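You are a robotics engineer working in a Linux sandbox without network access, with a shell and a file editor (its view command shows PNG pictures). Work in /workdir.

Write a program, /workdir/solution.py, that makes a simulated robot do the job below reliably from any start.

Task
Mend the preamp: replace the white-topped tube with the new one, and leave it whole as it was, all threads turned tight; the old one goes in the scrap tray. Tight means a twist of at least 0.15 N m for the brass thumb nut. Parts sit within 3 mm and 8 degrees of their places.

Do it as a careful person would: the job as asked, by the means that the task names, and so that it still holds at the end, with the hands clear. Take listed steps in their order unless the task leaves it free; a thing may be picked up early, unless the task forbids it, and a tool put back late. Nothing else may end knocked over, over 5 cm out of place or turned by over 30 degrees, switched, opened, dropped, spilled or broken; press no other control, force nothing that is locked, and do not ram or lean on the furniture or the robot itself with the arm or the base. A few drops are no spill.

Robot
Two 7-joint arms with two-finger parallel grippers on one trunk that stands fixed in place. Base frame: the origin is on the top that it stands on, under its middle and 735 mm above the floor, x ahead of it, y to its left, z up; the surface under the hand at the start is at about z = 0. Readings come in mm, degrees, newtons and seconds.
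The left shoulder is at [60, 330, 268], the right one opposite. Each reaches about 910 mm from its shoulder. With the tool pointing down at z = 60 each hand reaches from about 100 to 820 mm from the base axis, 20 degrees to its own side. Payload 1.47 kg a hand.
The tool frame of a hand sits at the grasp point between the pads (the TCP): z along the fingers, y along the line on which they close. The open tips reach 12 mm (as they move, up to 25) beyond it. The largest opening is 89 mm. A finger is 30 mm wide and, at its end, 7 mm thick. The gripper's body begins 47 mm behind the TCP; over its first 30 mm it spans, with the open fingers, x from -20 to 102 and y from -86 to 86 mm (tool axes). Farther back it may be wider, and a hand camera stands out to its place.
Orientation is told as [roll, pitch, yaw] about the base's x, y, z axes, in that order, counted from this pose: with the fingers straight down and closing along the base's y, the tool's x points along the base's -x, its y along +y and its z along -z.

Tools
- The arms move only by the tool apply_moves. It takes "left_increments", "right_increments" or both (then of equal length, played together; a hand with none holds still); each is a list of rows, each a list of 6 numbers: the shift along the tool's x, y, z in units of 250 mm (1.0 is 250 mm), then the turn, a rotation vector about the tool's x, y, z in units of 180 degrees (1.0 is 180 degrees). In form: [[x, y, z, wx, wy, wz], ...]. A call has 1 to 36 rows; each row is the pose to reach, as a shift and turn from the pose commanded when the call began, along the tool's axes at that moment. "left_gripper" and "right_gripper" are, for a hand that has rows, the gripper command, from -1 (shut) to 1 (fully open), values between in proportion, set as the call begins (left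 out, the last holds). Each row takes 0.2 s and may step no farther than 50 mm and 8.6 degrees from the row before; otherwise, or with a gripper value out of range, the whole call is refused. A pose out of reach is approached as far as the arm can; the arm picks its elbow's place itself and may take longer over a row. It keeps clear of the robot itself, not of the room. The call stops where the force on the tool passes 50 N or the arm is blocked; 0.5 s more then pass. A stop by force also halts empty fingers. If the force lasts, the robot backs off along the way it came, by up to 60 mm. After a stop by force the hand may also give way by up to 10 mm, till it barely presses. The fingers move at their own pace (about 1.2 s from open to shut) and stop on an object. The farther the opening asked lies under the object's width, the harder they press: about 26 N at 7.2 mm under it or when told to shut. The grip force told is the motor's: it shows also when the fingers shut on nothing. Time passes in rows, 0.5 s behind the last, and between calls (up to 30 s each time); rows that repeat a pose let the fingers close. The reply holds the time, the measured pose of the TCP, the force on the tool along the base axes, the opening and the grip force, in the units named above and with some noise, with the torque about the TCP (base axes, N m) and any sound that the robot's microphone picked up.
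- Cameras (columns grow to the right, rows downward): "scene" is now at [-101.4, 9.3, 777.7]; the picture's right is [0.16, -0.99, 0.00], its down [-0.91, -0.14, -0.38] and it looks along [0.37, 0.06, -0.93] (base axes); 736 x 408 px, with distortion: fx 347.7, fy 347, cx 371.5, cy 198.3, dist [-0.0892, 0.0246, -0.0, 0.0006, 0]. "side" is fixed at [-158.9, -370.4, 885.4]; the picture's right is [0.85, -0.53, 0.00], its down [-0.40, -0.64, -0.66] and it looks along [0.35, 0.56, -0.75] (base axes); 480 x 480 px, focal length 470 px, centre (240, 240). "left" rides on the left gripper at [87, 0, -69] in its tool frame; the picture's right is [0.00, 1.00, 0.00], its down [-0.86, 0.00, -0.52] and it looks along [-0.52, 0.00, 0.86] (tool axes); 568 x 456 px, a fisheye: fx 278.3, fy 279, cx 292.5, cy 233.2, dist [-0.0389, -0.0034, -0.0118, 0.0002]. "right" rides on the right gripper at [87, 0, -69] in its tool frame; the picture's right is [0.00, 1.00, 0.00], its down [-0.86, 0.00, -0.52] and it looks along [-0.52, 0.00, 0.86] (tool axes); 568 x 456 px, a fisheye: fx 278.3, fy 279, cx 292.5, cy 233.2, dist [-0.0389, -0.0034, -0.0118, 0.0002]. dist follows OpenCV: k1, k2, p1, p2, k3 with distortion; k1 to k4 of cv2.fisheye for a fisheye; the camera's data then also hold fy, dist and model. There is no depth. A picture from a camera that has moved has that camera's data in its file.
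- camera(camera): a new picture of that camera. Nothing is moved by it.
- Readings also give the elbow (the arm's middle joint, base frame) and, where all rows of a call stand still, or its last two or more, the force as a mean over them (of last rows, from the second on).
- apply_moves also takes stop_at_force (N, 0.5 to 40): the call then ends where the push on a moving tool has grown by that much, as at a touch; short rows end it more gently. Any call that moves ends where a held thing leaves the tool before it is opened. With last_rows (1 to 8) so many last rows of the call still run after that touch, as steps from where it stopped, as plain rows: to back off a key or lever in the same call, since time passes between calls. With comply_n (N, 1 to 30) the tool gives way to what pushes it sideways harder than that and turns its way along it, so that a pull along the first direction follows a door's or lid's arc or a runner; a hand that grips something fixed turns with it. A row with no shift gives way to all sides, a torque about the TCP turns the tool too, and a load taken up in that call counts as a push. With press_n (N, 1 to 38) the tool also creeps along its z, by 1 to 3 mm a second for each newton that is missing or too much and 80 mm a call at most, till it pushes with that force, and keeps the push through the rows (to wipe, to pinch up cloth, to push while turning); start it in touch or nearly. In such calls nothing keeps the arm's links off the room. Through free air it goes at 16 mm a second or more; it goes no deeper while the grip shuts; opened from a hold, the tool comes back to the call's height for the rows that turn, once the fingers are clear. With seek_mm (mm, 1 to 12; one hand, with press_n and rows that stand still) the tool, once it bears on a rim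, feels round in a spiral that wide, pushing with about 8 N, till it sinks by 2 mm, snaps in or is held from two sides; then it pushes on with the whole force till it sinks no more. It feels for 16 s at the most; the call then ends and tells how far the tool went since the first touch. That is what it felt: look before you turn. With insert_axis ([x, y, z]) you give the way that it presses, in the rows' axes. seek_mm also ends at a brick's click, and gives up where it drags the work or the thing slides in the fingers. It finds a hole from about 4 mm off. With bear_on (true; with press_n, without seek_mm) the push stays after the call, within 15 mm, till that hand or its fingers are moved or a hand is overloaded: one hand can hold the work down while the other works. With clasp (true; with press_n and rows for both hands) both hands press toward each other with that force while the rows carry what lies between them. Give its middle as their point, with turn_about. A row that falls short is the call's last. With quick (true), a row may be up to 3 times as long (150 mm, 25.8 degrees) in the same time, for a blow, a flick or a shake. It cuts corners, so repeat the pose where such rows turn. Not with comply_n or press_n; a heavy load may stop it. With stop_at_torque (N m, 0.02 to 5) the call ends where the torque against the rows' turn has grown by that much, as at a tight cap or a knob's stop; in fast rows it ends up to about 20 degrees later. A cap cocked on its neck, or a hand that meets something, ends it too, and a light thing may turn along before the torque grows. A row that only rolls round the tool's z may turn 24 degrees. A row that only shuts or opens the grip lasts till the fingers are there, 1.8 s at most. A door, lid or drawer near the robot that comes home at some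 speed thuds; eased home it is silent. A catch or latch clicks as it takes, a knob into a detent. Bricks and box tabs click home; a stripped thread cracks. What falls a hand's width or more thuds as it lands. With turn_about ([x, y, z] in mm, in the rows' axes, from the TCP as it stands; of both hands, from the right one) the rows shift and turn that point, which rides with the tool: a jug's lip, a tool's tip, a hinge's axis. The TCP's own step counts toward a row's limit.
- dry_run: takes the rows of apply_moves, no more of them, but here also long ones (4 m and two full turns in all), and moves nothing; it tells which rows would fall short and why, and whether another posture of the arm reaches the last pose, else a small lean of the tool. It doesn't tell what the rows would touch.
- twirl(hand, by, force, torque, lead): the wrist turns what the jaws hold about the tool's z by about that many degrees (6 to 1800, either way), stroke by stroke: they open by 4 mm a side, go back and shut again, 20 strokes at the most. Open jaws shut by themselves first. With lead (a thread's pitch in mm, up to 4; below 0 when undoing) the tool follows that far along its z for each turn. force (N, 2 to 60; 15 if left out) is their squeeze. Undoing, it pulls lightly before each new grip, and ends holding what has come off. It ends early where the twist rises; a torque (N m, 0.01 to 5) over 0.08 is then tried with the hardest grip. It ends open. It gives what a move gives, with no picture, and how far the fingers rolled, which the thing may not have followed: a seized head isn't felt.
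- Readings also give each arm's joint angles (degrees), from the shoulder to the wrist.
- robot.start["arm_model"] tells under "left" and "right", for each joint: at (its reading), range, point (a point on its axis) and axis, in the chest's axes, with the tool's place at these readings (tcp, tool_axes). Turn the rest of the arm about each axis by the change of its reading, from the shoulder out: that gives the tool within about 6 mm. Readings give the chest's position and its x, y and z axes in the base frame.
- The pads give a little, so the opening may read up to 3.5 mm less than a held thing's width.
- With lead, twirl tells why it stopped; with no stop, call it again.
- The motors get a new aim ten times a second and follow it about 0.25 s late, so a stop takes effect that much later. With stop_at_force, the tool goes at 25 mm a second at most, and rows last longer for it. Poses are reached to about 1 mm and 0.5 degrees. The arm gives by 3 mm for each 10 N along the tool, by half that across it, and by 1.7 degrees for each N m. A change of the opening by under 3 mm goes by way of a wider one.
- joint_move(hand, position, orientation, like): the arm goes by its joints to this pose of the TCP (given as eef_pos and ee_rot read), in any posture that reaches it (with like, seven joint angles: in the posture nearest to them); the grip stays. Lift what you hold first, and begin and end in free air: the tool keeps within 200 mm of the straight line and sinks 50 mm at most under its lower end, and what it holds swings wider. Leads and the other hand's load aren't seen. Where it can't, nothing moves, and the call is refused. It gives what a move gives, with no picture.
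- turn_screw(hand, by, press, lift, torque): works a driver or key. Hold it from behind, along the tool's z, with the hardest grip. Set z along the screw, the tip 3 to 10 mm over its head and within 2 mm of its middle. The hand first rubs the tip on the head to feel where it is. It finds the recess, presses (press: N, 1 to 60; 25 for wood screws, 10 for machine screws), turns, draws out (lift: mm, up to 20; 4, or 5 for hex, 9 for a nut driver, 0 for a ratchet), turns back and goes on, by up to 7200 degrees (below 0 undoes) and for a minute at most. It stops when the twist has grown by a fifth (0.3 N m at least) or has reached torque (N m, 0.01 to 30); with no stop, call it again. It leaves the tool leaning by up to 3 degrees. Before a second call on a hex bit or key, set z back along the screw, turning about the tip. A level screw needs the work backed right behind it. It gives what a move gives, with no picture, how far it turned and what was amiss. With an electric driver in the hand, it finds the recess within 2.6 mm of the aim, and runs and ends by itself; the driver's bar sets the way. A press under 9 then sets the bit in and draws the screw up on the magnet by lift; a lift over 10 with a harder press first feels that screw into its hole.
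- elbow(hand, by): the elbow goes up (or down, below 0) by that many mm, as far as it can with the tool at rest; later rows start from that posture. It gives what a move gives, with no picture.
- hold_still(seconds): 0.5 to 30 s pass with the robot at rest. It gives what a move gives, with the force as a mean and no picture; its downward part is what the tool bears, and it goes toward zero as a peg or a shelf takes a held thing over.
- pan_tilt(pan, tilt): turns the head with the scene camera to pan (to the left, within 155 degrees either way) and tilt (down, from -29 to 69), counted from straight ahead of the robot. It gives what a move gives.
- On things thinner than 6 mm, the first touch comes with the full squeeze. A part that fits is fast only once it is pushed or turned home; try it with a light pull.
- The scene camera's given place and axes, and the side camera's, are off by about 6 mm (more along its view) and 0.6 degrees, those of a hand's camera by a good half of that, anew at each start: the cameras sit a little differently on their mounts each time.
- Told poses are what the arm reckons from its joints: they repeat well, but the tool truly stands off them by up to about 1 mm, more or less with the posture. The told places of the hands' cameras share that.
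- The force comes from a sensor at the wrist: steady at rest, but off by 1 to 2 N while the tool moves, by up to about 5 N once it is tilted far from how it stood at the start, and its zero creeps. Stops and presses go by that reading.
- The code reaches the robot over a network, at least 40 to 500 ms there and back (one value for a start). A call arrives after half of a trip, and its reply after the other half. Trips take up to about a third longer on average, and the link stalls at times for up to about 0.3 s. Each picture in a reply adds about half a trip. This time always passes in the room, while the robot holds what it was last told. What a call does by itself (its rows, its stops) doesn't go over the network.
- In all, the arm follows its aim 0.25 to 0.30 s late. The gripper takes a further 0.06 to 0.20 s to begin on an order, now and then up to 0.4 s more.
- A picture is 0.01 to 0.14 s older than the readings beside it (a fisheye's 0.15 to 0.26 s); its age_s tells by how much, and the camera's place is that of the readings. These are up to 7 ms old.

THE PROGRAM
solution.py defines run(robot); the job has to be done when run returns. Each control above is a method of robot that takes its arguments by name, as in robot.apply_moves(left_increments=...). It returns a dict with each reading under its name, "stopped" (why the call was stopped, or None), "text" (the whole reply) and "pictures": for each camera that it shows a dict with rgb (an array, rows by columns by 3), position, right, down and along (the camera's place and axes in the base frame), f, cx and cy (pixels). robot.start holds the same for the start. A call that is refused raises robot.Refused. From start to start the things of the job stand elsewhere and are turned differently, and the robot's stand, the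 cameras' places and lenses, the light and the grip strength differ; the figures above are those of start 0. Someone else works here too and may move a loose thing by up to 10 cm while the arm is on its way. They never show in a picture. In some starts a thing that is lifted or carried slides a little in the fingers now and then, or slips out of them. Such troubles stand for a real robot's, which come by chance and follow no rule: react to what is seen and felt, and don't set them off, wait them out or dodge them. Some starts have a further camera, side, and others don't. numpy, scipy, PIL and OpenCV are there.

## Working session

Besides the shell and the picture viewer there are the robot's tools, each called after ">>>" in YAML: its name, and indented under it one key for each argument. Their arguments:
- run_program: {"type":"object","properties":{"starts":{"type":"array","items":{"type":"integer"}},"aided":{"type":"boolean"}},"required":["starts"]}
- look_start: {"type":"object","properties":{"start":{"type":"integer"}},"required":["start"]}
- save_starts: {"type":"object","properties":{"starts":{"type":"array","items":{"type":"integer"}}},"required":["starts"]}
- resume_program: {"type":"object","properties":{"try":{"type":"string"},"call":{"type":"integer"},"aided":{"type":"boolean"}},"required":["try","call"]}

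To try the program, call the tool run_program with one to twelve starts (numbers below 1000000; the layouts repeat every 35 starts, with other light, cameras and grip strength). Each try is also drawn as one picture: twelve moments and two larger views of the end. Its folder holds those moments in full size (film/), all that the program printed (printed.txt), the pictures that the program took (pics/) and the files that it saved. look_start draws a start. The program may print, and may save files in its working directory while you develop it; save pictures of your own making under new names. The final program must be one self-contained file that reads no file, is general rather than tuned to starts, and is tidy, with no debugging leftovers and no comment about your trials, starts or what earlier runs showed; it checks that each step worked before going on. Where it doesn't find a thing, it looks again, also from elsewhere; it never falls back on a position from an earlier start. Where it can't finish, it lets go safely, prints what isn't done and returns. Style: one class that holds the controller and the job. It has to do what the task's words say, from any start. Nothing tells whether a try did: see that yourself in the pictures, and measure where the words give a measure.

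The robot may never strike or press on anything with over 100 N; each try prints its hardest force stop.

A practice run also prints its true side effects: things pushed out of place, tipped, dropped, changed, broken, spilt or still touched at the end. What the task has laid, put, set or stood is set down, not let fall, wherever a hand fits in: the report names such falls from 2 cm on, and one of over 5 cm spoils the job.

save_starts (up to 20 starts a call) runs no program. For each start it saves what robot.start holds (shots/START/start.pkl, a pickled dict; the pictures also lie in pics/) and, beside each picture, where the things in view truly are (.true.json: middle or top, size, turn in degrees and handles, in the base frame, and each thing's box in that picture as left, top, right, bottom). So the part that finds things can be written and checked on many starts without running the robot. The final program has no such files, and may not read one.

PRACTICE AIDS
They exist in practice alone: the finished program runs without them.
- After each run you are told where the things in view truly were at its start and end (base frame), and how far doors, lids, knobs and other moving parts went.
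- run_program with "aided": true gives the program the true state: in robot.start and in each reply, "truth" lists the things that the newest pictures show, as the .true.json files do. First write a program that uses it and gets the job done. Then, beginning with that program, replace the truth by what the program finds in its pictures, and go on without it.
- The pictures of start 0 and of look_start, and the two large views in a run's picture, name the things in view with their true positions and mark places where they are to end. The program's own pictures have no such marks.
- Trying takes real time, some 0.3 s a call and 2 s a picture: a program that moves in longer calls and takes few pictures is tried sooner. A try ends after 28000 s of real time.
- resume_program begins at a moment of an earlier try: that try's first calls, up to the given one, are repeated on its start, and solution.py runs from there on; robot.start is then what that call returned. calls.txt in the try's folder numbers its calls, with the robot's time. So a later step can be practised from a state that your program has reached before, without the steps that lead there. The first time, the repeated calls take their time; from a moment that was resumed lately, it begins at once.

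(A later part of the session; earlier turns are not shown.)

```bash
cd /workdir && cat src/b_see.py
```

```text
# ---------------------------------------------------------------------------------- pictures

def make_view(picture):
    """A picture as three tones (log light, log red over green, log green over blue)."""
    rgb = picture["rgb"].astype(np.float32)
    soft = np.log(cv2.GaussianBlur(rgb, (0, 0), 1.0) + 6)
    light = np.log(cv2.GaussianBlur(rgb, (0, 0), 0.6).mean(2) + 6)
    eye = np.array(picture["position"], float)
    axes = np.array([picture["right"], picture["down"], picture["along"]], float)
    return Record(tones=np.dstack([light, soft[..., 0] - soft[..., 1], soft[..., 1] - soft[..., 2]]),
                  eye=eye, axes=axes, told=(eye, axes), fisheye=picture.get("model") == "fisheye",
                  focal=np.array([picture["f"], picture.get("fy", picture["f"])], np.float32),
                  middle=np.array([picture["cx"], picture["cy"]], np.float32),
                  dist=[float(k) for k in picture.get("dist", [0] * 5)])


def remount(view, mount):
    """Corrects a hand camera's told place by its shift and turn on the mount."""
    view.eye = view.told[0] + view.tool @ mount[:3]
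    view.axes = view.told[1] @ turned(view.tool @ mount[3:], 1).T


def blank_hand(view, hand):
    """Blanks what a hand's camera shows of that hand, and the lens's dark border."""
    blank = np.ones(view.tones.shape[:2], np.uint8)
    cv2.circle(blank, view.middle.astype(int).tolist(), int(view.focal[0] * 1.01), 0, -1)
    fingers, body, _ = hand_shape(hand.opening)
    for part in fingers + body:
        pixels = project(view, hand.position + part @ hand.tool.T)
        cv2.fillConvexPoly(blank, cv2.convexHull(pixels.astype(np.int32)), 1)
    view.tones[cv2.dilate(blank, np.ones((9, 9), np.uint8)) > 0] = np.nan


def project(view, points):
    x, y, z = np.moveaxis(((points - view.eye) @ view.axes.T).astype(np.float32), -1, 0)
    k = view.dist
    if view.fisheye:
        r = np.hypot(x, y) + 1e-6
        angle = np.minimum(np.arctan2(r, z), 1.3)
        q = angle * angle
        scale = angle * (1 + q * (k[0] + q * (k[1] + q * (k[2] + q * k[3])))) / r
    else:
        z = np.maximum(z, 1)
        q = (x * x + y * y) / (z * z)
        scale = (1 + q * (k[0] + q * (k[1] + q * k[4]))) / z
    return np.stack([x * scale, y * scale], -1) * view.focal + view.middle


def sample(view, points):
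    """The tones that the view shows at points; NaN where it doesn't show them."""
    pixels = project(view, points).astype(np.float32)
    flat = pixels.reshape(-1, 2)
    padded = np.pad(flat, ((0, -len(flat) % 512), (0, 0))).reshape(-1, 512, 2)
    tones = cv2.remap(view.tones, padded, None, cv2.INTER_LINEAR, borderValue=(np.nan,) * 3)
    return tones.reshape(-1, 3)[:len(flat)].reshape(pixels.shape[:-1] + (3,))


def lightness(tones):
    return tones[..., 0]


def darkness(tones):
    return -tones[..., 0]


def greyness(tones):
    return -tones[..., 2]


def redness(tones):
    return np.clip((tones[..., 1] - tones[..., 2] - 0.25) / 0.3, 0, 1)


def yellowness(tones):
    return np.clip((tones[..., 2] - tones[..., 1] - 0.3) / 0.35, 0, 1)


def brassiness(tones):
    """Yellow, or the glare that a nut's face throws back."""
    return np.maximum(yellowness(tones), np.clip((tones[..., 0] - 5.2) / 0.15, 0, 1))


def tint(tones):
    """Reddish above zero and greenish below; wood and grey come out alike."""
    return tones[..., 1] - 0.55 * tones[..., 2]


def brownness(view, tones):
    brown = np.clip((tint(tones) - view.cast) / 0.1, -0.5, 1)
    return brown * (tones[..., 1] < 0.6) * (tones[..., 0] < view.level)


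def mean_seen(values, prior):
    """The mean over the last axis of what was seen, drawn toward zero where that is little."""
    return np.nansum(values, -1) / (np.isfinite(values).sum(-1) + prior)


def outline_score(views, places, shape, z, look, gap, solids=(), wall=0):
    """How much more of a look there is just inside a rectangle than outside it, at each place.

    The edges that face the camera count only if a wall's height is given, and then at its foot.
    """
    own, outward = rim(shape, z, max(4 * gap, 6))
    tops = placed(places, own)
    normals, steps = placed(places, own + outward) - tops, []
    for view in views:
        facing = ((view.eye - tops) * normals).sum(-1) > 8
        points = tops - facing[..., None] * UP * wall
        step = look(sample(view, points - gap * normals)) - look(sample(view, points + gap * normals))
        unseen = hidden(solids, view.eye, points) | facing & (wall == 0)
        steps.append(np.where(unseen, np.nan, np.tanh(step / 0.3)))
    return mean_seen(np.concatenate(steps, -1), len(own) / 4)


def cage_score(views, places, gap, top):
    return outline_score(views, places, CAGE, top, darkness, gap, wall=CAGE_HEIGHT)


def hole_score(views, places, top):
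    """How well the stud holes show, bright or dark, in the even top of a cage at each place."""
    holes = placed(places, [[0, STUD_V, top], [0, -STUD_V, top]])[..., None, :]
    ring, terms = heading(np.arange(0, 360, 30.0)), []
    for view in views:
        inner, around = (lightness(sample(view, holes + ring * r)) for r in (2, 4.4))
        level = around.mean(-1, keepdims=True)
        terms.append(np.tanh(np.abs(inner - level) / 0.25) - np.tanh(np.abs(around - level) / 0.25))
    return mean_seen(np.stack(terms, -1).reshape(len(holes), -1), 3)


def fit_cage_top(view, middle, turn, span):
    """The middle of a cage's top within a span of the given one, seen from right above, and its score."""
    (own, outward), ring = rim(CAGE, 0, 6), heading(np.arange(0, 360, 30.0))
    edges = np.vstack([own] + [(0, v, 0) + HOLE_RADIUS * ring for v in NUTS.values()]) @ turned(UP, turn).T
    normals = np.vstack([outward, ring, ring]) @ turned(UP, turn).T

    def score(gap, middles):
        inner, outer = (sample(view, middles[:, None] + edges + way * normals) for way in (-gap, gap))
        return mean_seen(np.tanh(np.sqrt((inner - outer) ** 2 @ [1, 2, 2]) / 0.4), len(own) / 4)

    middle, value = climb(partial(score, 1.5), middle, span, 2, 8)
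    return climb(partial(score, 0.5), middle, np.minimum(span, (2, 3, 7)), 3, 7)[0], value


def preamp_score(views, places, gap, caged, solids):
    body = outline_score(views, places, BODY, CHASSIS, lightness, gap, solids)
    if caged:
        return (body + 2 * cage_score(views, places, gap, CAGE_TOP)) / 3
    return (2 * body + outline_score(views, places, TRANSFORMER, TRANSFORMER_TOP, darkness, gap)) / 3


def fit_place(score, place, span):
    """The place within a span of a given one that scores best, and its score."""
    step = 3 if span[0] < 50 else 5
    tries = place + grid(*[np.arange(-(s // step) * step, s + 1, step) for s in span]).reshape(-1, 3)
    values = np.concatenate([score(tries[i:i + 2000], step) for i in range(0, len(tries), 2000)])
    return climb(lambda places: score(places, 1), tries[values.argmax()], np.array([0.8, 0.8, 0.7]) * step)


def face_score(views, tops, gap, solids=()):
    """How well a nut's top face shows round each of these points."""
    ring, tops = heading(np.arange(0, 360, 15.0)), tops[:, None]
    terms = []
    for view in views:
        blur = max(gap, np.linalg.norm(view.eye - tops[0]) / 180)
        hub, face, edge, beyond = (sample(view, tops + ring * r)
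                                   for r in (2.9, 5.5, NUT_RADIUS - blur, NUT_RADIUS + blur))
        step = 0.7 * (brassiness(edge) - brassiness(beyond)) + lightness(edge - beyond)
        term = (np.tanh(step) + 0.5 * np.tanh(2 * lightness(face - hub))
                + 0.5 * (brassiness(face) + brassiness(edge) - 1.5)) / 1.5
        terms.append(np.where(hidden(solids, view.eye, tops), np.nan, term))
    return mean_seen(np.concatenate(terms, -1), 4)


def fit_nut(views, top, span, solids=()):
    """The middle of a nut's top within a span of a given point, and its score."""
    top, _ = climb(lambda tops: face_score(views, tops, 3, solids), top, span, 1, 6)
    return climb(lambda tops: face_score(views, tops, 0.8, solids), top, np.minimum(span, 2.5), 6)


def nut_score(views, centres, axes, gap, solids=()):
    """How well the outline, the near face and the hole of a nut show in each of these poses."""
    ring, centre, axis = circle(axes, 15), centres[:, None], axes[:, None]
    top, under = (centre + 11.5 * ring + axis * (NUT_HEIGHT / 2 - drop) for drop in (0, NUT_HEIGHT - BOSS))
    terms = []
    for view in views:
        sight = unit(view.eye - centre)
        facing = (sight * axis).sum(-1, keepdims=True)
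        outward = unit(np.cross(np.cross(axis, ring), sight) * np.sign(facing))
        along = unit(axis - facing * sight)
        across = 11.5 * (ring * np.cross(along, sight)).sum(-1, keepdims=True)
        narrow, wide = (np.sqrt((radius ** 2 - across ** 2).clip(0)) for radius in (BOSS_RADIUS, 11.5))
        boss = -along * (narrow > 0) * (BOSS * np.sqrt(1 - facing ** 2) - (wide - narrow) * np.abs(facing)).clip(0)
        edge = np.where((outward * axis).sum(-1, keepdims=True) > 0, top, under + boss)
        inner, outer, body = (brassiness(sample(view, points)) for points in
                              (edge - gap * outward, edge + gap * outward, (edge + centre) / 2))
        rim_, mouth = np.where(facing > 0, top, under), centre + axis * np.sign(facing) * NUT_HEIGHT / 2
        deep, face, beyond = (lightness(sample(view, rim_ + k * gap * outward)) for k in (-1.8, -0.6, 0.8))
        hole = lightness(sample(view, mouth + 5 * ring) - sample(view, mouth + 1.2 * ring))
        end = np.tanh(3 * np.abs(face - beyond)) - np.tanh(3 * np.abs(face - deep)) + 0.6 * np.tanh(2 * hole)
        term = (inner - outer + 0.5 * (body - 1) + end * (2 * np.abs(facing[..., 0])).clip(0, 1)) / 2
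        terms.append(np.where(hidden(solids, view.eye, edge), np.nan, term))
    return mean_seen(np.concatenate(terms, -1), 6)


def nut_colour(views, centre, axis, solids=()):
    """How much of a nut in this pose shows yellow; bright steel has its glare, but not its colour."""
    points = centre + 2 * axis + np.vstack([radius * circle(axis, 30) for radius in (6, 9)])
    return mean_seen(np.concatenate([
        np.where(hidden(solids, view.eye, points), np.nan, yellowness(sample(view, points))) for view in views]), 6)


def tube_evidence(view, centres, axes, gap, solids):
    """Sums and weights for each of a tube's features, for many poses of it."""
    sight = unit(view.eye - centres)
    end_on = (sight * axes).sum(-1)
    side_on = np.sqrt((1 - end_on ** 2).clip(1e-4))
    sight, axis, centre = sight[:, None], axes[:, None], centres[:, None]
    side = unit(np.cross(axis, sight))
    front = np.cross(side, axis)

    def at(along, radius=0.0, angle=0.0):
        along, angle = np.asarray(along)[..., None], np.radians(angle)[..., None]
        outward = side * np.sin(angle) + front * np.cos(angle)
        return centre + axis * (along - TUBE_LENGTH / 2) + radius * outward

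    def edge(points, normals, signed=False):
        across = unit(normals) * gap
        along = np.cross(across, sight)
        d, e = (sample(view, points + way) - sample(view, points - way) for way in (across, along))
        size = [np.sqrt((x * x * np.float32([1, 2, 2])).sum(-1)) for x in (d, e)]
        return np.tanh((lightness(d) if signed else size[0]) / 0.25) - 0.7 * np.tanh(size[1] / 0.25)

    def ripple(points):
        return np.tanh(np.abs(np.diff(lightness(sample(view, points)))) / 0.3)

    flanks, fan, crown = np.repeat([90, -90], 4), np.arange(-75, 76, 25), np.arange(-150, 151, 30)
    outward = np.sign(flanks)[:, None] * side
    bend, round_ = np.radians(fan)[:, None], np.radians(crown)[:, None]
    rising = np.cross(sight, side * np.cos(bend) - front * np.sin(bend))
    ball = np.cross(sight, side) * np.cos(round_) + side * np.sin(round_)
    dome = edge(at(DOME) + GLASS_RADIUS * ball, ball)
    wall = at(np.repeat([16, 24], 3), BASE_RADIUS, np.tile([-40, 0, 40], 2))
    gaudy = np.abs(sample(view, at([30, 40, 50, 60]))[..., 1] - view.cast - 0.1)
    free = ~hidden(solids, view.eye, at([18, 42, 62])).T
    features = [
        (edge(at(np.tile([33, 40, 47, 54], 2), GLASS_RADIUS, flanks), outward), side_on * free[1]),
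        (edge(at(np.tile([13, 18, 23, 28], 2), BASE_RADIUS, flanks), outward), side_on * free[0]),
        (np.where((np.abs(crown) < 100) | (end_on[:, None] > 0.6), dome, np.nan), free[2]),
        (edge(at(BASE, 14.2, fan), rising, True), (2 * side_on).clip(0, 1) * free[0]),
        (edge(at(PINS, BASE_RADIUS, fan), -rising, True), side_on * free[0]),
        (brownness(view, sample(view, wall)), side_on ** 2 * free[0]),
        (ripple(at(62) + 8 * ball), free[2]),
        (ripple(at(5, 10, np.arange(-60, 61, 20))), ((0.6 - end_on) / 0.4).clip(0, 1) * free[0]),
        (-np.clip((gaudy - 0.3) / 0.2, 0, 1), free[1])]
    nearness = (300 / np.linalg.norm(view.eye - centres, axis=-1)).clip(0, 1.5)
    return np.array([[np.nan_to_num(values).mean(-1) * weight * nearness for values, weight in features],
                     [np.isfinite(values).mean(-1) * weight * nearness for values, weight in features]])


def tube_score(views, centres, axes, gap, solids=()):
    """How well a tube shows in each of these poses."""
    total, weight = sum(tube_evidence(view, centres, axes, gap, solids) for view in views)
    return np.array([1, 1, 1, 1, 0.5, 1, 0.5, 0.5, 2]) @ (total / (weight + 0.6)) / 6.5


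def fit_tube(views, tube, span, solids=()):
    """The centre of a tube of known axis within a span of the given one, and its score."""
    def score(gap):
        return lambda centres: tube_score(views, centres, np.tile(tube.axis, (len(centres), 1)), gap, solids)

    centre, _ = climb(score(2), tube.centre, span, 1, 3)
    return climb(score(1), centre, np.minimum(span, 1.5), 4)


def whiteness(views, tube):
    """How bright and even a tube's dome is: high for a white top and low for a mirror one."""
    values = []
    for view in views:
        dome = tube.centre + tube.axis * (DOME + 3 - TUBE_LENGTH / 2)
        spots = grid(*[np.linspace(-6, 6, 7)] * 2).reshape(-1, 2) @ view.axes[:2]
        light = lightness(sample(view, dome + spots))
        values.append(light.mean() - view.level - 2 * light.std())
    return mean_seen(np.array(values), 1e-6)


def mark_bearing(views, tube, solids=()):
    """The way that the red mark on a standing tube's base faces, or None if it doesn't show."""
    angles = np.arange(0, 360, 1.5)
    outward = heading(angles) @ aligning(UP, tube.axis).T
    along = np.array([15, 18, 21, 24])[:, None, None] - TUBE_LENGTH / 2
    wall = tube.centre + tube.axis * along + BASE_RADIUS * outward
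    votes = []
    for view in views:
        facing = outward @ unit(np.cross(np.cross(tube.axis, view.eye - tube.centre), tube.axis))
        red = np.nan_to_num(tint(sample(view, wall)) - view.cast) * ~hidden(solids, view.eye, wall)
        red = red.mean(0) * (facing > 0.25)
        if red.max() > 0.25:
            near = np.abs(wrapped(angles - angles[red.argmax()])) < 25
            share = (red - red.max() / 2).clip(0) * near * facing
            votes.append(unit(share @ heading(angles)) * red.max() * facing[red.argmax()] ** 2)
    return bearing(np.sum(votes, 0)) if votes else None


def caged_preamp(views):
    """The place that looks most like two brass nuts on a dark cage, and how much it does."""
    plane = grid(np.arange(60, 560, 2), np.arange(-300, 600, 2), [CAGE_TOP + NUT_HEIGHT])[:, :, 0]
    radius = np.linalg.norm(grid(np.arange(-22, 23, 2), np.arange(-22, 23, 2)), axis=-1)
    core, ring = (m / m.sum() for m in (radius <= 10, (radius > 16) & (radius <= 22)))
    total = 0
    for view in views:
        tones = sample(view, plane)
        brass = np.nan_to_num(brassiness(tones))
        dark = np.nan_to_num(np.clip((view.level - 0.1 - lightness(tones)) / 0.3, 0, 1))
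        spot = cv2.filter2D(brass, -1, core - ring) * cv2.filter2D(dark, -1, ring)
        total = total + np.sqrt(cv2.dilate(spot.clip(0), np.ones((7, 7), np.uint8)))
    total = cv2.GaussianBlur(total, (0, 0), 2)
    pairs = []
    for turn in range(-90, 90, 2):
        dx, dy, _ = heading(turn + 90.0) * STUD_V / 2
        both = np.minimum(*[cv2.warpAffine(total, np.array([[1, 0, s * dy], [0, 1, s * dx]]),
                                           total.shape[::-1]) for s in (1, -1)])
        pairs.append((np.r_[plane.reshape(-1, 3)[both.argmax(), :2], turn], both.max()))
    return max(pairs, key=lambda pair: pair[1])


def patch(around, reach, spacing, z=0):
    """A square of points round a spot, as far as it lies over the table."""
    low, high = np.maximum(around[:2] - reach, (50, -450)), np.minimum(around[:2] + reach, (520, 750))
    return grid(*[np.arange(a, max(b, a + 1), spacing) for a, b in zip(low, high)], [z])[:, :, 0]


def free_of(solids, points, room):
    return np.min([distance(solid, points) for solid in solids], 0) > room


def spot_tray(views, around, reach):
    plane = patch(around, reach + 60, 3, TRAY_RIM / 2)
    red = mean_seen(np.stack([redness(sample(view, plane)) for view in views], -1), 0.01)
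    red = cv2.morphologyEx(np.uint8(red > 0.45), cv2.MORPH_CLOSE, np.ones((5, 5), np.uint8))
    red = cv2.morphologyEx(red, cv2.MORPH_OPEN, np.ones((5, 5), np.uint8))
    count, labels = cv2.connectedComponents(red)
    fits = []
    for label in range(1, count):
        points = plane[labels == label][:, :2].astype(np.float32)
        middle, size, turn = cv2.minAreaRect(points)
        if 400 < len(points) < 2500:
            fits += [fit_place(lambda places, gap: outline_score(views, places, TRAY, TRAY_RIM, redness, gap + 1),
                               np.r_[middle, turn + quarter], (18, 18, 12)) for quarter in (0, 90)]
    place, score = max(fits, key=lambda fit: fit[1], default=(None, 0))
    if score > 0.3:
        return Record(centre=np.r_[place[:2], TRAY_RIM], score=score, solid=block(place, *TRAY, (0, TRAY_RIM), 10))
    return None


def spot_cage(views, around, reach, turn, floor):
    fits = []
    for ground in (0, MAT, CHASSIS, CHASSIS + 15):  # At the last it hangs on top of its studs.
        top, span = ground + CAGE_HEIGHT, (min(reach, 330),) * 2 + (min(reach / 4, 45),)
        outline = partial(cage_score, views, top=top)
        place, _ = fit_place(outline, np.r_[around[:2], turn], span)
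        place, score = climb(lambda places: outline(places, 1.5) + hole_score(views, places, top),
                             place, (6, 12, 2), 4, 6)
        if floor(np.r_[place[:2], 0]) == min(ground, CHASSIS) and score > (0.65 if ground <= MAT else 0.45):
            fits.append(Record(centre=np.r_[place[:2], top], place=place, score=score,
                               solid=block(place, *CAGE, (ground, top))))
    return max(fits, key=lambda fit: fit.score, default=None)


def spot_nut(views, around, reach, floor, solids):
    """A nut that lies either way up, on its side or leaning."""
    def resting(poses):
        """Centres and axes for rows of x, y, azimuth, tilt and height over the floor."""
        axes = leaning(poses[:, 2], poses[:, 3])
        height = NUT_HEIGHT / 2 * np.abs(axes[:, 2]) + 11.8 * np.hypot(axes[:, 0], axes[:, 1])
        return np.c_[poses[:, :2], floor(poses[:, :3] * [1, 1, 0]) + height + poses[:, 4].clip(0, 7)], axes

    def score(poses, gap):
        centres, axes = resting(poses)
        return nut_score(views, centres, axes, gap, solids) * free_of(solids, centres, 4)

    def refined(start):
        flat = start[3] % 180 == 0
        span = [3, 3, 0, 0, 3 * (start[3] == 0)] if flat else [3, 3, 20, 20, 0]
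        best, value = climb(partial(score, gap=1.5), start, span)
        if not flat and abs(best[3] - 90) > 75:
            return refined(np.r_[best[:2], 0, 180 * (best[3] > 90), 0])
        (centre,), (axis,) = resting(best[None])
        heights = nut_shape(centre, axis)[:, 2]
        return Record(centre=centre, axis=axis, tilt=best[3], score=value + 0.03 * flat,
                      solid=post(centre, 13, (heights.min(), heights.max())))

    plane = patch(around, reach, 2.5)
    plane[..., 2] = floor(plane) + 9
    tones = np.stack([sample(view, plane) for view in views], -2)
    brass = mean_seen(brassiness(tones) + yellowness(tones), 0.5) / 2
    fits = []
    for seed in peaks((cv2.blur(brass, (7, 7)) - 0.15) * free_of(solids, plane, 6), 6):
        x, y = plane.reshape(-1, 3)[seed, :2, None] + np.arange(-6, 7, 3)
        half = np.arange(0, 180, 30)
        for kind in (([0], [0], [0, 5]), ([0], [180], [0]), (half, [90], [0]), (half + 180, [90], [0]),
                     (2 * half, [30], [0]), (2 * half, [150], [0])):
            poses = grid(x, y, *kind).reshape(-1, 5)
            values = score(poses, 2.5)
            if values.max() > 0.15:
                fits.append(refined(poses[values.argmax()]))
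    return max((fit for fit in fits if fit.score > 0.26 and nut_colour(views, fit.centre, fit.axis, solids) > 0.42),
               key=lambda fit: fit.score, default=None)


def spot_tube(views, around, reach, floor, solids):
    """A tube that stands, leans or lies."""
    def resting(poses):
        """Centres and axes for rows of x, y, azimuth and tilt."""
        axes = leaning(poses[:, 2], poses[:, 3].clip(0, 130))
        centres, level = poses[:, :3] * [1, 1, 0], np.hypot(axes[:, 0], axes[:, 1])
        heights = [floor(centres + along * axes) - along * axes[:, 2] + radius * level
                   for along, radius in ((-TUBE_LENGTH / 2, 5), (BASE - TUBE_LENGTH / 2, BASE_RADIUS))]
        dome = (DOME - TUBE_LENGTH / 2) * axes
        heights.append(floor(centres + dome) - dome[:, 2] + GLASS_RADIUS)
        return centres + UP * np.max(heights, 0)[:, None], axes

    def score(poses, gap):
        centres, axes = resting(poses)
        return tube_score(views, centres, axes, gap, solids) * free_of(solids, centres, 6)

    def refined(start):
        span = np.array([4, 4, 10, 12]) * [1, 1, start[3] > 0, start[3] > 0]
        best, _ = climb(partial(score, gap=2.2), start, span, 2)
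        best, value = climb(partial(score, gap=1.2), best, span * 0.4, 4)
        return refined(best * [1, 1, 0, 0]) if start[3] > 0 and best[3] < 22 else (best, value)

    plane = patch(around, reach, 4)
    spots = plane.reshape(-1, 3)
    standing = np.c_[spots, np.zeros(len(spots))]
    values = np.concatenate([score(standing[i:i + 4000], 2.5) for i in range(0, len(spots), 4000)])
    seeds = [standing[i] for i in peaks(values.reshape(plane.shape[:2]), 3)]
    bases = plane + UP * (floor(plane) + 18)[..., None]
    brown = [np.where(hidden(solids, view.eye, bases), np.nan, brownness(view, sample(view, bases)))
             for view in views]
    brown = mean_seen(np.stack(brown, -1), 1)
    brown = cv2.GaussianBlur(brown, (0, 0), 1.5) - cv2.blur(brown.clip(0), (17, 17))
    brown *= free_of(solids, bases, 0)
    tilted = grid(*[np.arange(-8, 9, 4)] * 2, np.arange(0, 360, 15), [35, 55, 73, 91]).reshape(-1, 4)
    along = np.c_[leaning(tilted[:, 2], tilted[:, 3])[:, :2], np.zeros((len(tilted), 2))]
    tries = ([standing[i] + tilted + 17 * along for i in peaks(brown, 12)]
             + [seed + tilted - 15 * along for seed in seeds])
    tries = [(poses, score(poses, 3)) for poses in tries]
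    seeds += [poses[values.argmax()] for poses, values in sorted(tries, key=lambda t: -t[1].max())[:3]]
    best, value = max(map(refined, seeds), key=lambda fit: fit[1], default=(None, 0))
    if value < 0.22:
        return None
    (centre,), (axis,) = resting(best[None])
    if abs(best[3] - FLAT_TILT) < 6 and np.ptp(floor(centre + np.outer([-26, 23], axis))) == 0:
        best[3] = FLAT_TILT
        (centre,), (axis,) = resting(best[None])
    tube = Record(centre=centre, axis=axis, tilt=best[3], score=value)
    tube.solid = tube_solid(tube)
    return tube
```

```bash
cd /workdir && sed -n 1,430p src/c_job.py
```

```text
# ---------------------------------------------------------------------------------- the job

class PreampRepair:
    """Drives one arm at a time, keeps track of where things are, and does the job.

    A step that finds something amiss raises RuntimeError. It is then begun again, from a new look.
    """

    def __init__(self, robot):
        self.robot, self.readings = robot, dict(robot.start)
        self.models = {hand: Record(chest=np.array(robot.start["chest position"], float),
                                    **{key: np.array(value, float) for key, value in told.items()})
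                       for hand, told in robot.start["arm_model"].items()}
        self.mounts = {hand: np.zeros(6) for hand in HANDS}
        self.hand = self.aim = self.held = None
        self.preamp = self.board = self.socket = None
        # What is on the preamp, with its v; which tube is the old one is settled on sight.
        self.fitted = {"cage": 0, "old tube": -SOCKET_V, "other tube": SOCKET_V} | NUTS
        self.loose = {}  # the solids of things that lie about
        self.last_seen, self.sounds = {}, set()
        self.first_looks = [self.view(*item) for item in robot.start["pictures"].items()]

    def run(self):
        steps = [("find the preamp and the tray", self.survey),
                 ("stand the new tube ready", self.ready_tube),
                 ("take off the left nut", partial(self.remove_nut, "left nut")),
                 ("take off the right nut", partial(self.remove_nut, "right nut")),
                 ("take off the cage", self.remove_cage),
                 ("lay the nuts ready", self.gather_nuts),
                 ("put the old tube in the tray", self.scrap_tube),
                 ("fit the new tube", self.fit_tube),
                 ("put the cage back", self.fit_cage),
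                 ("tighten the right nut", partial(self.fit_nut, "right nut")),
                 ("tighten the left nut", partial(self.fit_nut, "left nut")),
                 ("try both nuts again", self.try_nuts),
                 ("move the hands clear", self.withdraw)]
        for done, (words, step) in enumerate(steps):
            if not any(self.attempt(words, step) or self.recover() for _ in range(7)):
                self.attempt("move the hands clear", self.withdraw)
                print("Not done:", "; ".join(words for words, _ in steps[done:-1] or steps[-1:]))
                return
        print("The preamp is mended.")

    def attempt(self, words, step):
        try:
            step()
        except (RuntimeError, self.robot.Refused) as trouble:
            print(f"Trying to {words}: {trouble}")
            return False
        return True

    def recover(self):
        """Leaves the hand empty and in free air."""
        for way in (self.set_aside, self.set_aside, lambda: self.put(raised(self.aim, -self.aim.position[2]))):
            if self.held:
                self.attempt(f"set the {self.held.name} down", way)
        for _ in range(3 if self.hand else 0):
            self.attempt("let go", self.release)
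            if self.attempt("draw back", self.withdraw):
                break

    # ------------------------------------------------------------------------------ moving

    def call(self, control, **arguments):
        reply = getattr(self.robot, control)(**arguments)
        self.readings.update(reply)
        self.sounds.update(re.findall(r"\w+", reply.get("heard") or ""))
        return reply

    def reading(self, name, hand=None):
        return np.array(self.readings[f"{hand or self.hand}_{name}"], float)

    def measured(self, hand=None):
        turn = Rotation.from_euler("xyz", self.reading("ee_rot", hand), degrees=True).as_matrix()
        return pose(self.reading("eef_pos", hand), turn @ downward(0),
                    float(self.reading("grip_width", hand)))

    def increments(self, rows):
        return {f"{self.hand}_increments": (np.array(rows) / ROW_UNITS).tolist()}

    def rows_to(self, path):
        """Rows of mm and degrees through these poses; the turn may grow beyond half a circle."""
        rows = [np.zeros(6)]
        for goal in path:
            turn = turn_between(self.aim.tool, goal.tool)
            turn = min(turn, turn - 360 * unit(turn), key=lambda way: np.linalg.norm(way - rows[-1][3:]))
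            rows.append(np.r_[(goal.position - self.aim.position) @ self.aim.tool, turn])
        return rows[1:]

    def play(self, rows, **options):
        """Plays rows of mm and degrees, and tells whether something stopped them."""
        reply = self.call("apply_moves", **self.increments(rows), **options)
        if reply["stopped"] or "press_n" in options:
            self.aim = self.measured()
        else:
            self.aim = pose(self.aim.position + self.aim.tool @ rows[-1][:3],
                            self.aim.tool @ turned(rows[-1][3:], 1))
        if self.held and self.reading("grip_width") < self.held.width - 5:
            name, self.held = self.held.name, None
            self.last_seen[name] = np.r_[self.aim.position[:2], self.floor(self.aim.position) + 15]
            self.grip(15)
            raise RuntimeError(f"the {name} slipped out")
        return bool(reply["stopped"])

    def follow(self, *path, pace=45, **options):
        """Goes through poses in straight steps, and tells whether something stopped the hand."""
        steps = []
        for a, b in zip((self.aim,) + path, path):
            count = int(max(np.linalg.norm(b.position - a.position) / pace,
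                            np.linalg.norm(turn_between(a.tool, b.tool)) / 7.5)) + 1
            steps += [between(a, b, (i + 1) / count) for i in range(count)]
        return any(self.play(self.rows_to(steps[i:i + 22]), **options) for i in range(0, len(steps), 22))

    def move(self, *path, **options):
        """A move through free air, which has to arrive."""
        for way in (path, path[-1:]):
            if self.follow(*way, way[-1], **options):
                raise RuntimeError(f"the hand was stopped ({self.readings['stopped']})")
            now = self.measured()
            if (np.linalg.norm(now.position - self.aim.position) < 3
                    and np.linalg.norm(turn_between(now.tool, self.aim.tool)) < 2):
                self.aim = between(self.aim, now, 0.5)
                return
            self.aim = now
        raise RuntimeError("the arm fell short")

    def grip(self, opening):
        self.play(np.zeros((1, 6)), **{f"{self.hand}_gripper": 2 * opening / WIDE_OPEN - 1})

    def shut_on(self, name):
        self.grip(0)
        least, most = WIDTHS[name.split()[-1]]
        if not least < self.reading("grip_width") < most:
            raise RuntimeError(f"the fingers missed the {name}")

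    def twist(self, angle, lead=0, pace=23, **options):
        """Rolls the hand, clockwise from above, and sinks it by lead for each full turn."""
        shares = np.linspace(0, 1, int(abs(angle) / pace) + 2)[1:, None]
        return self.play(shares * [0, 0, lead * angle / 360, 0, 0, angle], **options)

    def swing_to(self, hand, angles):
        goal = arm_at(self.models[hand], angles)
        turn = Rotation.from_matrix(goal.tool @ downward(0)).as_euler("xyz", degrees=True)
        self.call("joint_move", hand=hand, position=goal.position.tolist(), orientation=turn.tolist(),
                  like=list(angles))
        if np.linalg.norm(self.measured(hand).position - goal.position) > 30:
            raise RuntimeError(f"the {hand} arm didn't get out of the way")

    def use(self, hand):
        """Makes this hand the working one, with the other one parked."""
        if hand != self.hand:
            if self.hand:
                self.withdraw()
            self.hand, other = None, HANDS[1 - HANDS.index(hand)]
            self.swing_to(other, PARKED[other])
            self.swing_to(hand, READY[hand])
            self.hand, self.aim = hand, self.measured(hand)

    def withdraw(self):
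        """Takes the working arm back to its ready posture, high over the things."""
        if not self.go_over([arm_at(self.models[self.hand], READY[self.hand])], 0):
            self.follow(raised(self.aim, max(330 - self.aim.position[2], 0)))
        self.swing_to(self.hand, READY[self.hand])
        self.aim = self.measured()

    def solids(self, *without, back=140):
        """What stands on the table, as boxes with rounded corners."""
        preamp, board = self.preamp, self.board
        things = {name: post(self.on_preamp(v, 0), 3, (CHASSIS, STUD_TOP))
                  for name, v in (("left stud", STUD_V), ("right stud", -STUD_V))} | self.loose
        # Leaflet and shirts may begin right behind the mat, but not where a part is seen to lie.
        back = max([back] + [(self.last_seen[name] - np.r_[board[:2], 0]) @ heading(board[2]) + 45
                            for name in self.last_seen if name != "tray"])
        for name, v in self.fitted.items():
            point = self.on_preamp(v, 0)
            things[name] = (block(preamp, *CAGE, (CHASSIS, CAGE_TOP)) if name == "cage" else
                            post(point, 13, (CAGE_TOP, CAGE_TOP + NUT_HEIGHT)) if "nut" in name else
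                            post(point, 15, (CHASSIS, CHASSIS + TUBE_LENGTH)))
        return ([solid for name, solid in things.items() if name not in without] + chassis_solids(preamp)
                + [post(self.on_preamp(v, 0), 4, (CHASSIS, CAGE_TOP - 2)) for v in (STUD_V, -STUD_V)]
                + [post(ring, 20, (MAT, 24)) for ring in placed(board, RING_STANDS)]
                + [block(board, (back + 40 * k, 500), (-550, 550) if k < 2 else (-330, 260), (0, 55 + 55 * k))
                   for k in range(5)]
                + [post(model.point[0], 63, (0, 330)) for model in self.models.values()]
                + [block((0, 0, 0), (-55, 75), (-45, 45), (0, 130), 30), post((-25, 0), 40, (0, 700))])

    def on_preamp(self, v, z):
        return placed(self.preamp, [[0, v, z]])[0]

    def workable(self, goals, without=(), height=HOVER, load=None, hand=None, share=1):
        """Those poses that the hand can sink to from a height, the cheapest and roomiest first."""
        solids, model = self.solids(*without), self.models[hand or self.hand]
        mat = block(self.board, *BOARD, (0, MAT))
        queue = sorted((goal.cost, k, False, goal) for k, goal in enumerate(goals))
        while queue:
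            cost, k, has_room, goal = heappop(queue)
            if has_room:
                arms = (posture(model, raised(goal, lift)) for lift in {0, height})
                if all(arm.fits and arm_room(arm, solids) > 0 for arm in arms):
                    yield pose(goal.position, goal.tool, goal.opening, cost)
                continue
            room = 12 if hand_room(goal, [mat], None, share) > 0 else 0
            for lift in sorted({0, height / 2, height}):
                if room > 0:
                    room = min(room, hand_room(raised(goal, lift), solids, load, share))
            if room > 0:
                heappush(queue, (cost + 12 - room, k, True, goal))

    def route(self, goal):
        """A clear way to a pose, over the things if need be; None if there is none."""
        model, solids, load = self.models[self.hand], self.solids(), self.held and self.held.points
        opening = max(float(self.reading("grip_width")), 0 if self.held else goal.opening)

        def room(at):
            return min(hand_room(pose(at.position, at.tool, opening), solids, load), arm_room(at, solids))

        best, best_room = None, 2
        for height in (0, 140, 180, 220, 260, 300):
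            ends = [raised(end, max(height - end.position[2], 0)) for end in (self.aim, goal)]
            a, b = (posture(model, end) for end in ends)
            count = int(max(np.abs(b.angles - a.angles).max() / 7,
                            np.linalg.norm(b.position - a.position) / 35))
            path = [arm_at(model, angles) for angles in np.linspace(a.angles, b.angles, count + 2)]
            way = path[:height > 0] + path[1:-1] + ends[1:] + [goal][:height > 0]
            least = min(map(room, path)) if b.fits else 0
            if least > np.clip(min(room(a), room(b)) - 1, 0, 15):
                return way
            if least > best_room:
                best, best_room = way, least
        return best

    def go_over(self, goals, height=HOVER):
        """Takes the hand to a height over the first of these poses that it can get to, if any."""
        if abs(self.reading("joint angles")[2]) > 45:
            self.call("elbow", hand=self.hand, by=200)
        for goal in islice(goals, 10):
            path = self.route(raised(goal, height))
            if path:
                sketch = path[:-2:len(path) // 30 + 1] + path[-2:] + [goal]
                verdict = self.robot.dry_run(**self.increments(self.rows_to(sketch)))["text"]
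                if "fall short" not in verdict:
                    if not self.held and abs(self.reading("grip_width") - goal.opening) > 3:
                        self.grip(goal.opening)
                    self.move(*path)
                    return goal
        return None

    def approach(self, goals, height=HOVER):
        """Like go_over, but by way of the ready posture if need be, and it has to arrive."""
        goals, again = tee(goals)
        if goal := self.go_over(goals, height) or self.withdraw() or self.go_over(again, height):
            return goal
        raise RuntimeError("there is no clear way for the arm")

    def touch_down(self, goal, beyond=12):
        """Lowers the hand till it meets something, and tells how far over the goal that is."""
        if not self.follow(raised(goal, 7), pace=5, stop_at_force=5):
            self.follow(raised(goal, -beyond), pace=2, stop_at_force=4)
        return self.measured().position[2] - goal.position[2]

    def feel_into(self, goal, force, rim):
        """Lowers what the hand holds onto its seat, and tells how far it stays over it.

        Where it comes to stand on a rim, higher than that, the hand feels for the way in.
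        """
        height = self.touch_down(goal, 3)
        if height < 30:
            if not self.play(np.zeros((10, 6)), press_n=force, **({"seek_mm": 4} if height > rim else {})):
                self.play(np.zeros((10, 6)), press_n=1.5)
        return self.measured().position[2] - goal.position[2]

    def comes_loose(self, force):
        """Tries what the fingers hold with a light pull."""
        start = self.aim
        if not self.follow(raised(start, 6), pace=1, stop_at_force=force):
            return True
        self.follow(start)
        return False

    def sinks_to(self, goal):
        self.follow(goal, pace=5, stop_at_force=8)
        return self.measured().position[2] < goal.position[2] + 3

    def take_hold(self, name, grasp):
        if not self.sinks_to(grasp):
            raise RuntimeError(f"the open fingers met something by the {name}")
        self.shut_on(name)

    def lift(self, load):
        """Lifts the thing that the fingers have shut on, unless it is caught."""
        self.held, load.width = load, float(self.reading("grip_width"))
        start, fitted = self.aim, dict(self.fitted)
        self.loose.pop(load.name, None)
        self.fitted.pop(load.name, None)
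        pull = 35 if load.name in fitted and "tube" in load.name else 9
        if self.follow(raised(start, HOVER), pace=5, stop_at_force=pull):
            self.follow(start, pace=5, stop_at_force=pull + 5)
            self.fitted = fitted
            self.release()
            raise RuntimeError(f"the {load.name} is caught")

    def release(self):
        opening = float(self.reading("grip_width"))
        if self.held or self.reading("grasp_force") > 5 and opening > 5:
            self.held = None
            self.grip(min(max(opening, 15) + 12, WIDE_OPEN))
        self.move(raised(self.aim, np.clip(260 - self.aim.position[2], 0, HOVER)), pace=20)

    # ------------------------------------------------------------------------------ seeing

    def view(self, camera, picture):
        view = make_view(picture)
        if camera in HANDS:
            hand = self.measured(camera)
            view.tool = hand.tool
            remount(view, self.mounts[camera])
            blank_hand(view, hand)
        coarse = view.tones[::4, ::4]
        view.cast, view.level = np.nanmedian(tint(coarse)), np.nanpercentile(lightness(coarse), 60)
        return view

    def look(self, camera=None):
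        camera = camera or self.hand
        if camera in HANDS:
            self.play(np.zeros((1, 6)))  # A picture is a little older than the readings.
        return self.view(camera, self.robot.camera(camera=camera)["pictures"][camera])

    def inspect(self, point, apart=90, stances=CLOSE_UP, without=()):
        """Pictures of a point from several sides, at least so many degrees apart."""
        solids, goals = self.solids(*without), []
        for cost, (back, height) in enumerate(stances):
            for side in range(0, 360, 15):
                goal = pose(point + heading(side) * back + UP * height, downward(side - 180), cost=4 * cost)
                if (np.linalg.norm((goal.position - self.models[self.hand].point[0])[:2]) > 200
                        and not hidden(solids, goal.position + goal.tool @ HAND_CAMERA, point)):
                    goals.append(goal)
        for gap in (apart, apart / 2):
            left, chosen = goals, []
            while goal := next(self.workable(left, height=0), None):
                chosen.append(goal)
                left = [other for other in left if np.linalg.norm(turn_between(goal.tool, other.tool)) > gap - 1]
            if len(chosen) > 1:
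                break
        chosen.sort(key=lambda goal: posture(self.models[self.hand], goal).angles[6],
                    reverse=bool(self.reading("joint angles")[6] > 0))
        return [self.look() for goal in chosen if self.go_over([goal], 0)]

    def overview(self, apart=90):
        if views := self.inspect(self.on_preamp(0, STUD_TOP + 3), apart, FROM_ABOVE):
            return views
        raise RuntimeError("there is no place to look from")

    def calibrate(self, views):
        """Finds the preamp's place and the camera's seat on the hand that fit all views of the nuts."""
        tops, sightings = [[0, v, CAGE_TOP + NUT_HEIGHT] for v in (-STUD_V, STUD_V)], []
        for view in views:
            for k, guess in enumerate(placed(self.preamp, tops)):
                top, score = fit_nut([view], guess, (15, 15, 0))
                if score > 0.35:
                    sightings.append((view, k, project(view, top)))
        if min(sum(k == nut for _, k, _ in sightings) for nut in (0, 1)) < 2:
            self.first_looks += views
            raise RuntimeError("the nuts don't show")

        def misfit(x):
            for view in views:
                remount(view, x[:6])
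            nuts = placed(x[6:], tops)
            return np.concatenate([(project(view, nuts[k]) - pixel) / 0.7 for view, k, pixel in sightings]
                                  + [x[:3] / 3, x[3:6] / 0.3])

        def slopes(x):
            return np.stack([(misfit(x + step) - misfit(x - step)) / 0.1 for step in np.eye(9) * 0.05], 1)

        best = least_squares(misfit, np.r_[self.mounts[self.hand], self.preamp], slopes, loss="soft_l1").x
        if np.median(np.abs(misfit(best))) > 2:
            raise RuntimeError("the views of the nuts don't agree")
        self.mounts[self.hand], self.preamp = best[:6], best[6:]

    def check_preamp(self, views):
        """Follows the preamp, should it have been pushed."""
        solids = [solid for solid in self.solids() if solid.top > CHASSIS + 1]
        caged = "cage" in self.fitted

        def score(places, gap):
            return preamp_score(views, places, gap, caged, solids)

        place, value = fit_place(score, self.preamp, (8, 8, 3))
        if value < 0.25:
            place, value = fit_place(score, self.preamp, (110, 110, 30))
        if value < 0.25:
            raise RuntimeError("the preamp doesn't show")
        self.preamp = place

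    def floor(self, points):
        """The height of what a loose thing would rest on at these points."""
        floors = [block(self.board, *BOARD, (0, MAT))] + chassis_solids(self.preamp)[1:]
        if "cage" in self.fitted:
            floors.append(block(self.preamp, *CAGE, (0, CAGE_TOP)))
        heights = [solid.top * (beside(solid, points) < 0) for solid in floors]
        for name, solid in self.loose.items():
            if name in ("cage", "tray"):
                heights.append((solid.top if name == "cage" else TRAY_FLOOR) * (beside(solid, points) < 0))
        return np.max(heights, 0)

    def spot(self, name, views, around, reach):
        """The named loose thing, if the views show it within reach of a point; else None."""
        self.loose.pop(name, None)
        solids = self.solids(name, "tray", "left stud", "right stud", back=190)
        if not views:
            found = None
        elif name == "tray":
            found = spot_tray(views, around, reach)
        elif name == "cage":
            found = spot_cage(views, around, reach, self.preamp[2], self.floor)
        elif "nut" in name:
            found = spot_nut(views, around, reach, self.floor, solids)
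        else:
            found = spot_tube(views, around, reach, self.floor, solids)
        if found:
            self.loose[name], self.last_seen[name] = found.solid, found.centre
        return found

    def find(self, name, apart=120):
        """Looks at a loose thing from near by: where it was last, else wherever it shows from above."""
        for _ in range(4):
            point = self.last_seen.get(name)
            if point is not None:
                self.use(self.hand_for(name, point))
                views = [] if name == "cage" else self.inspect(point, apart, without=[name])
```

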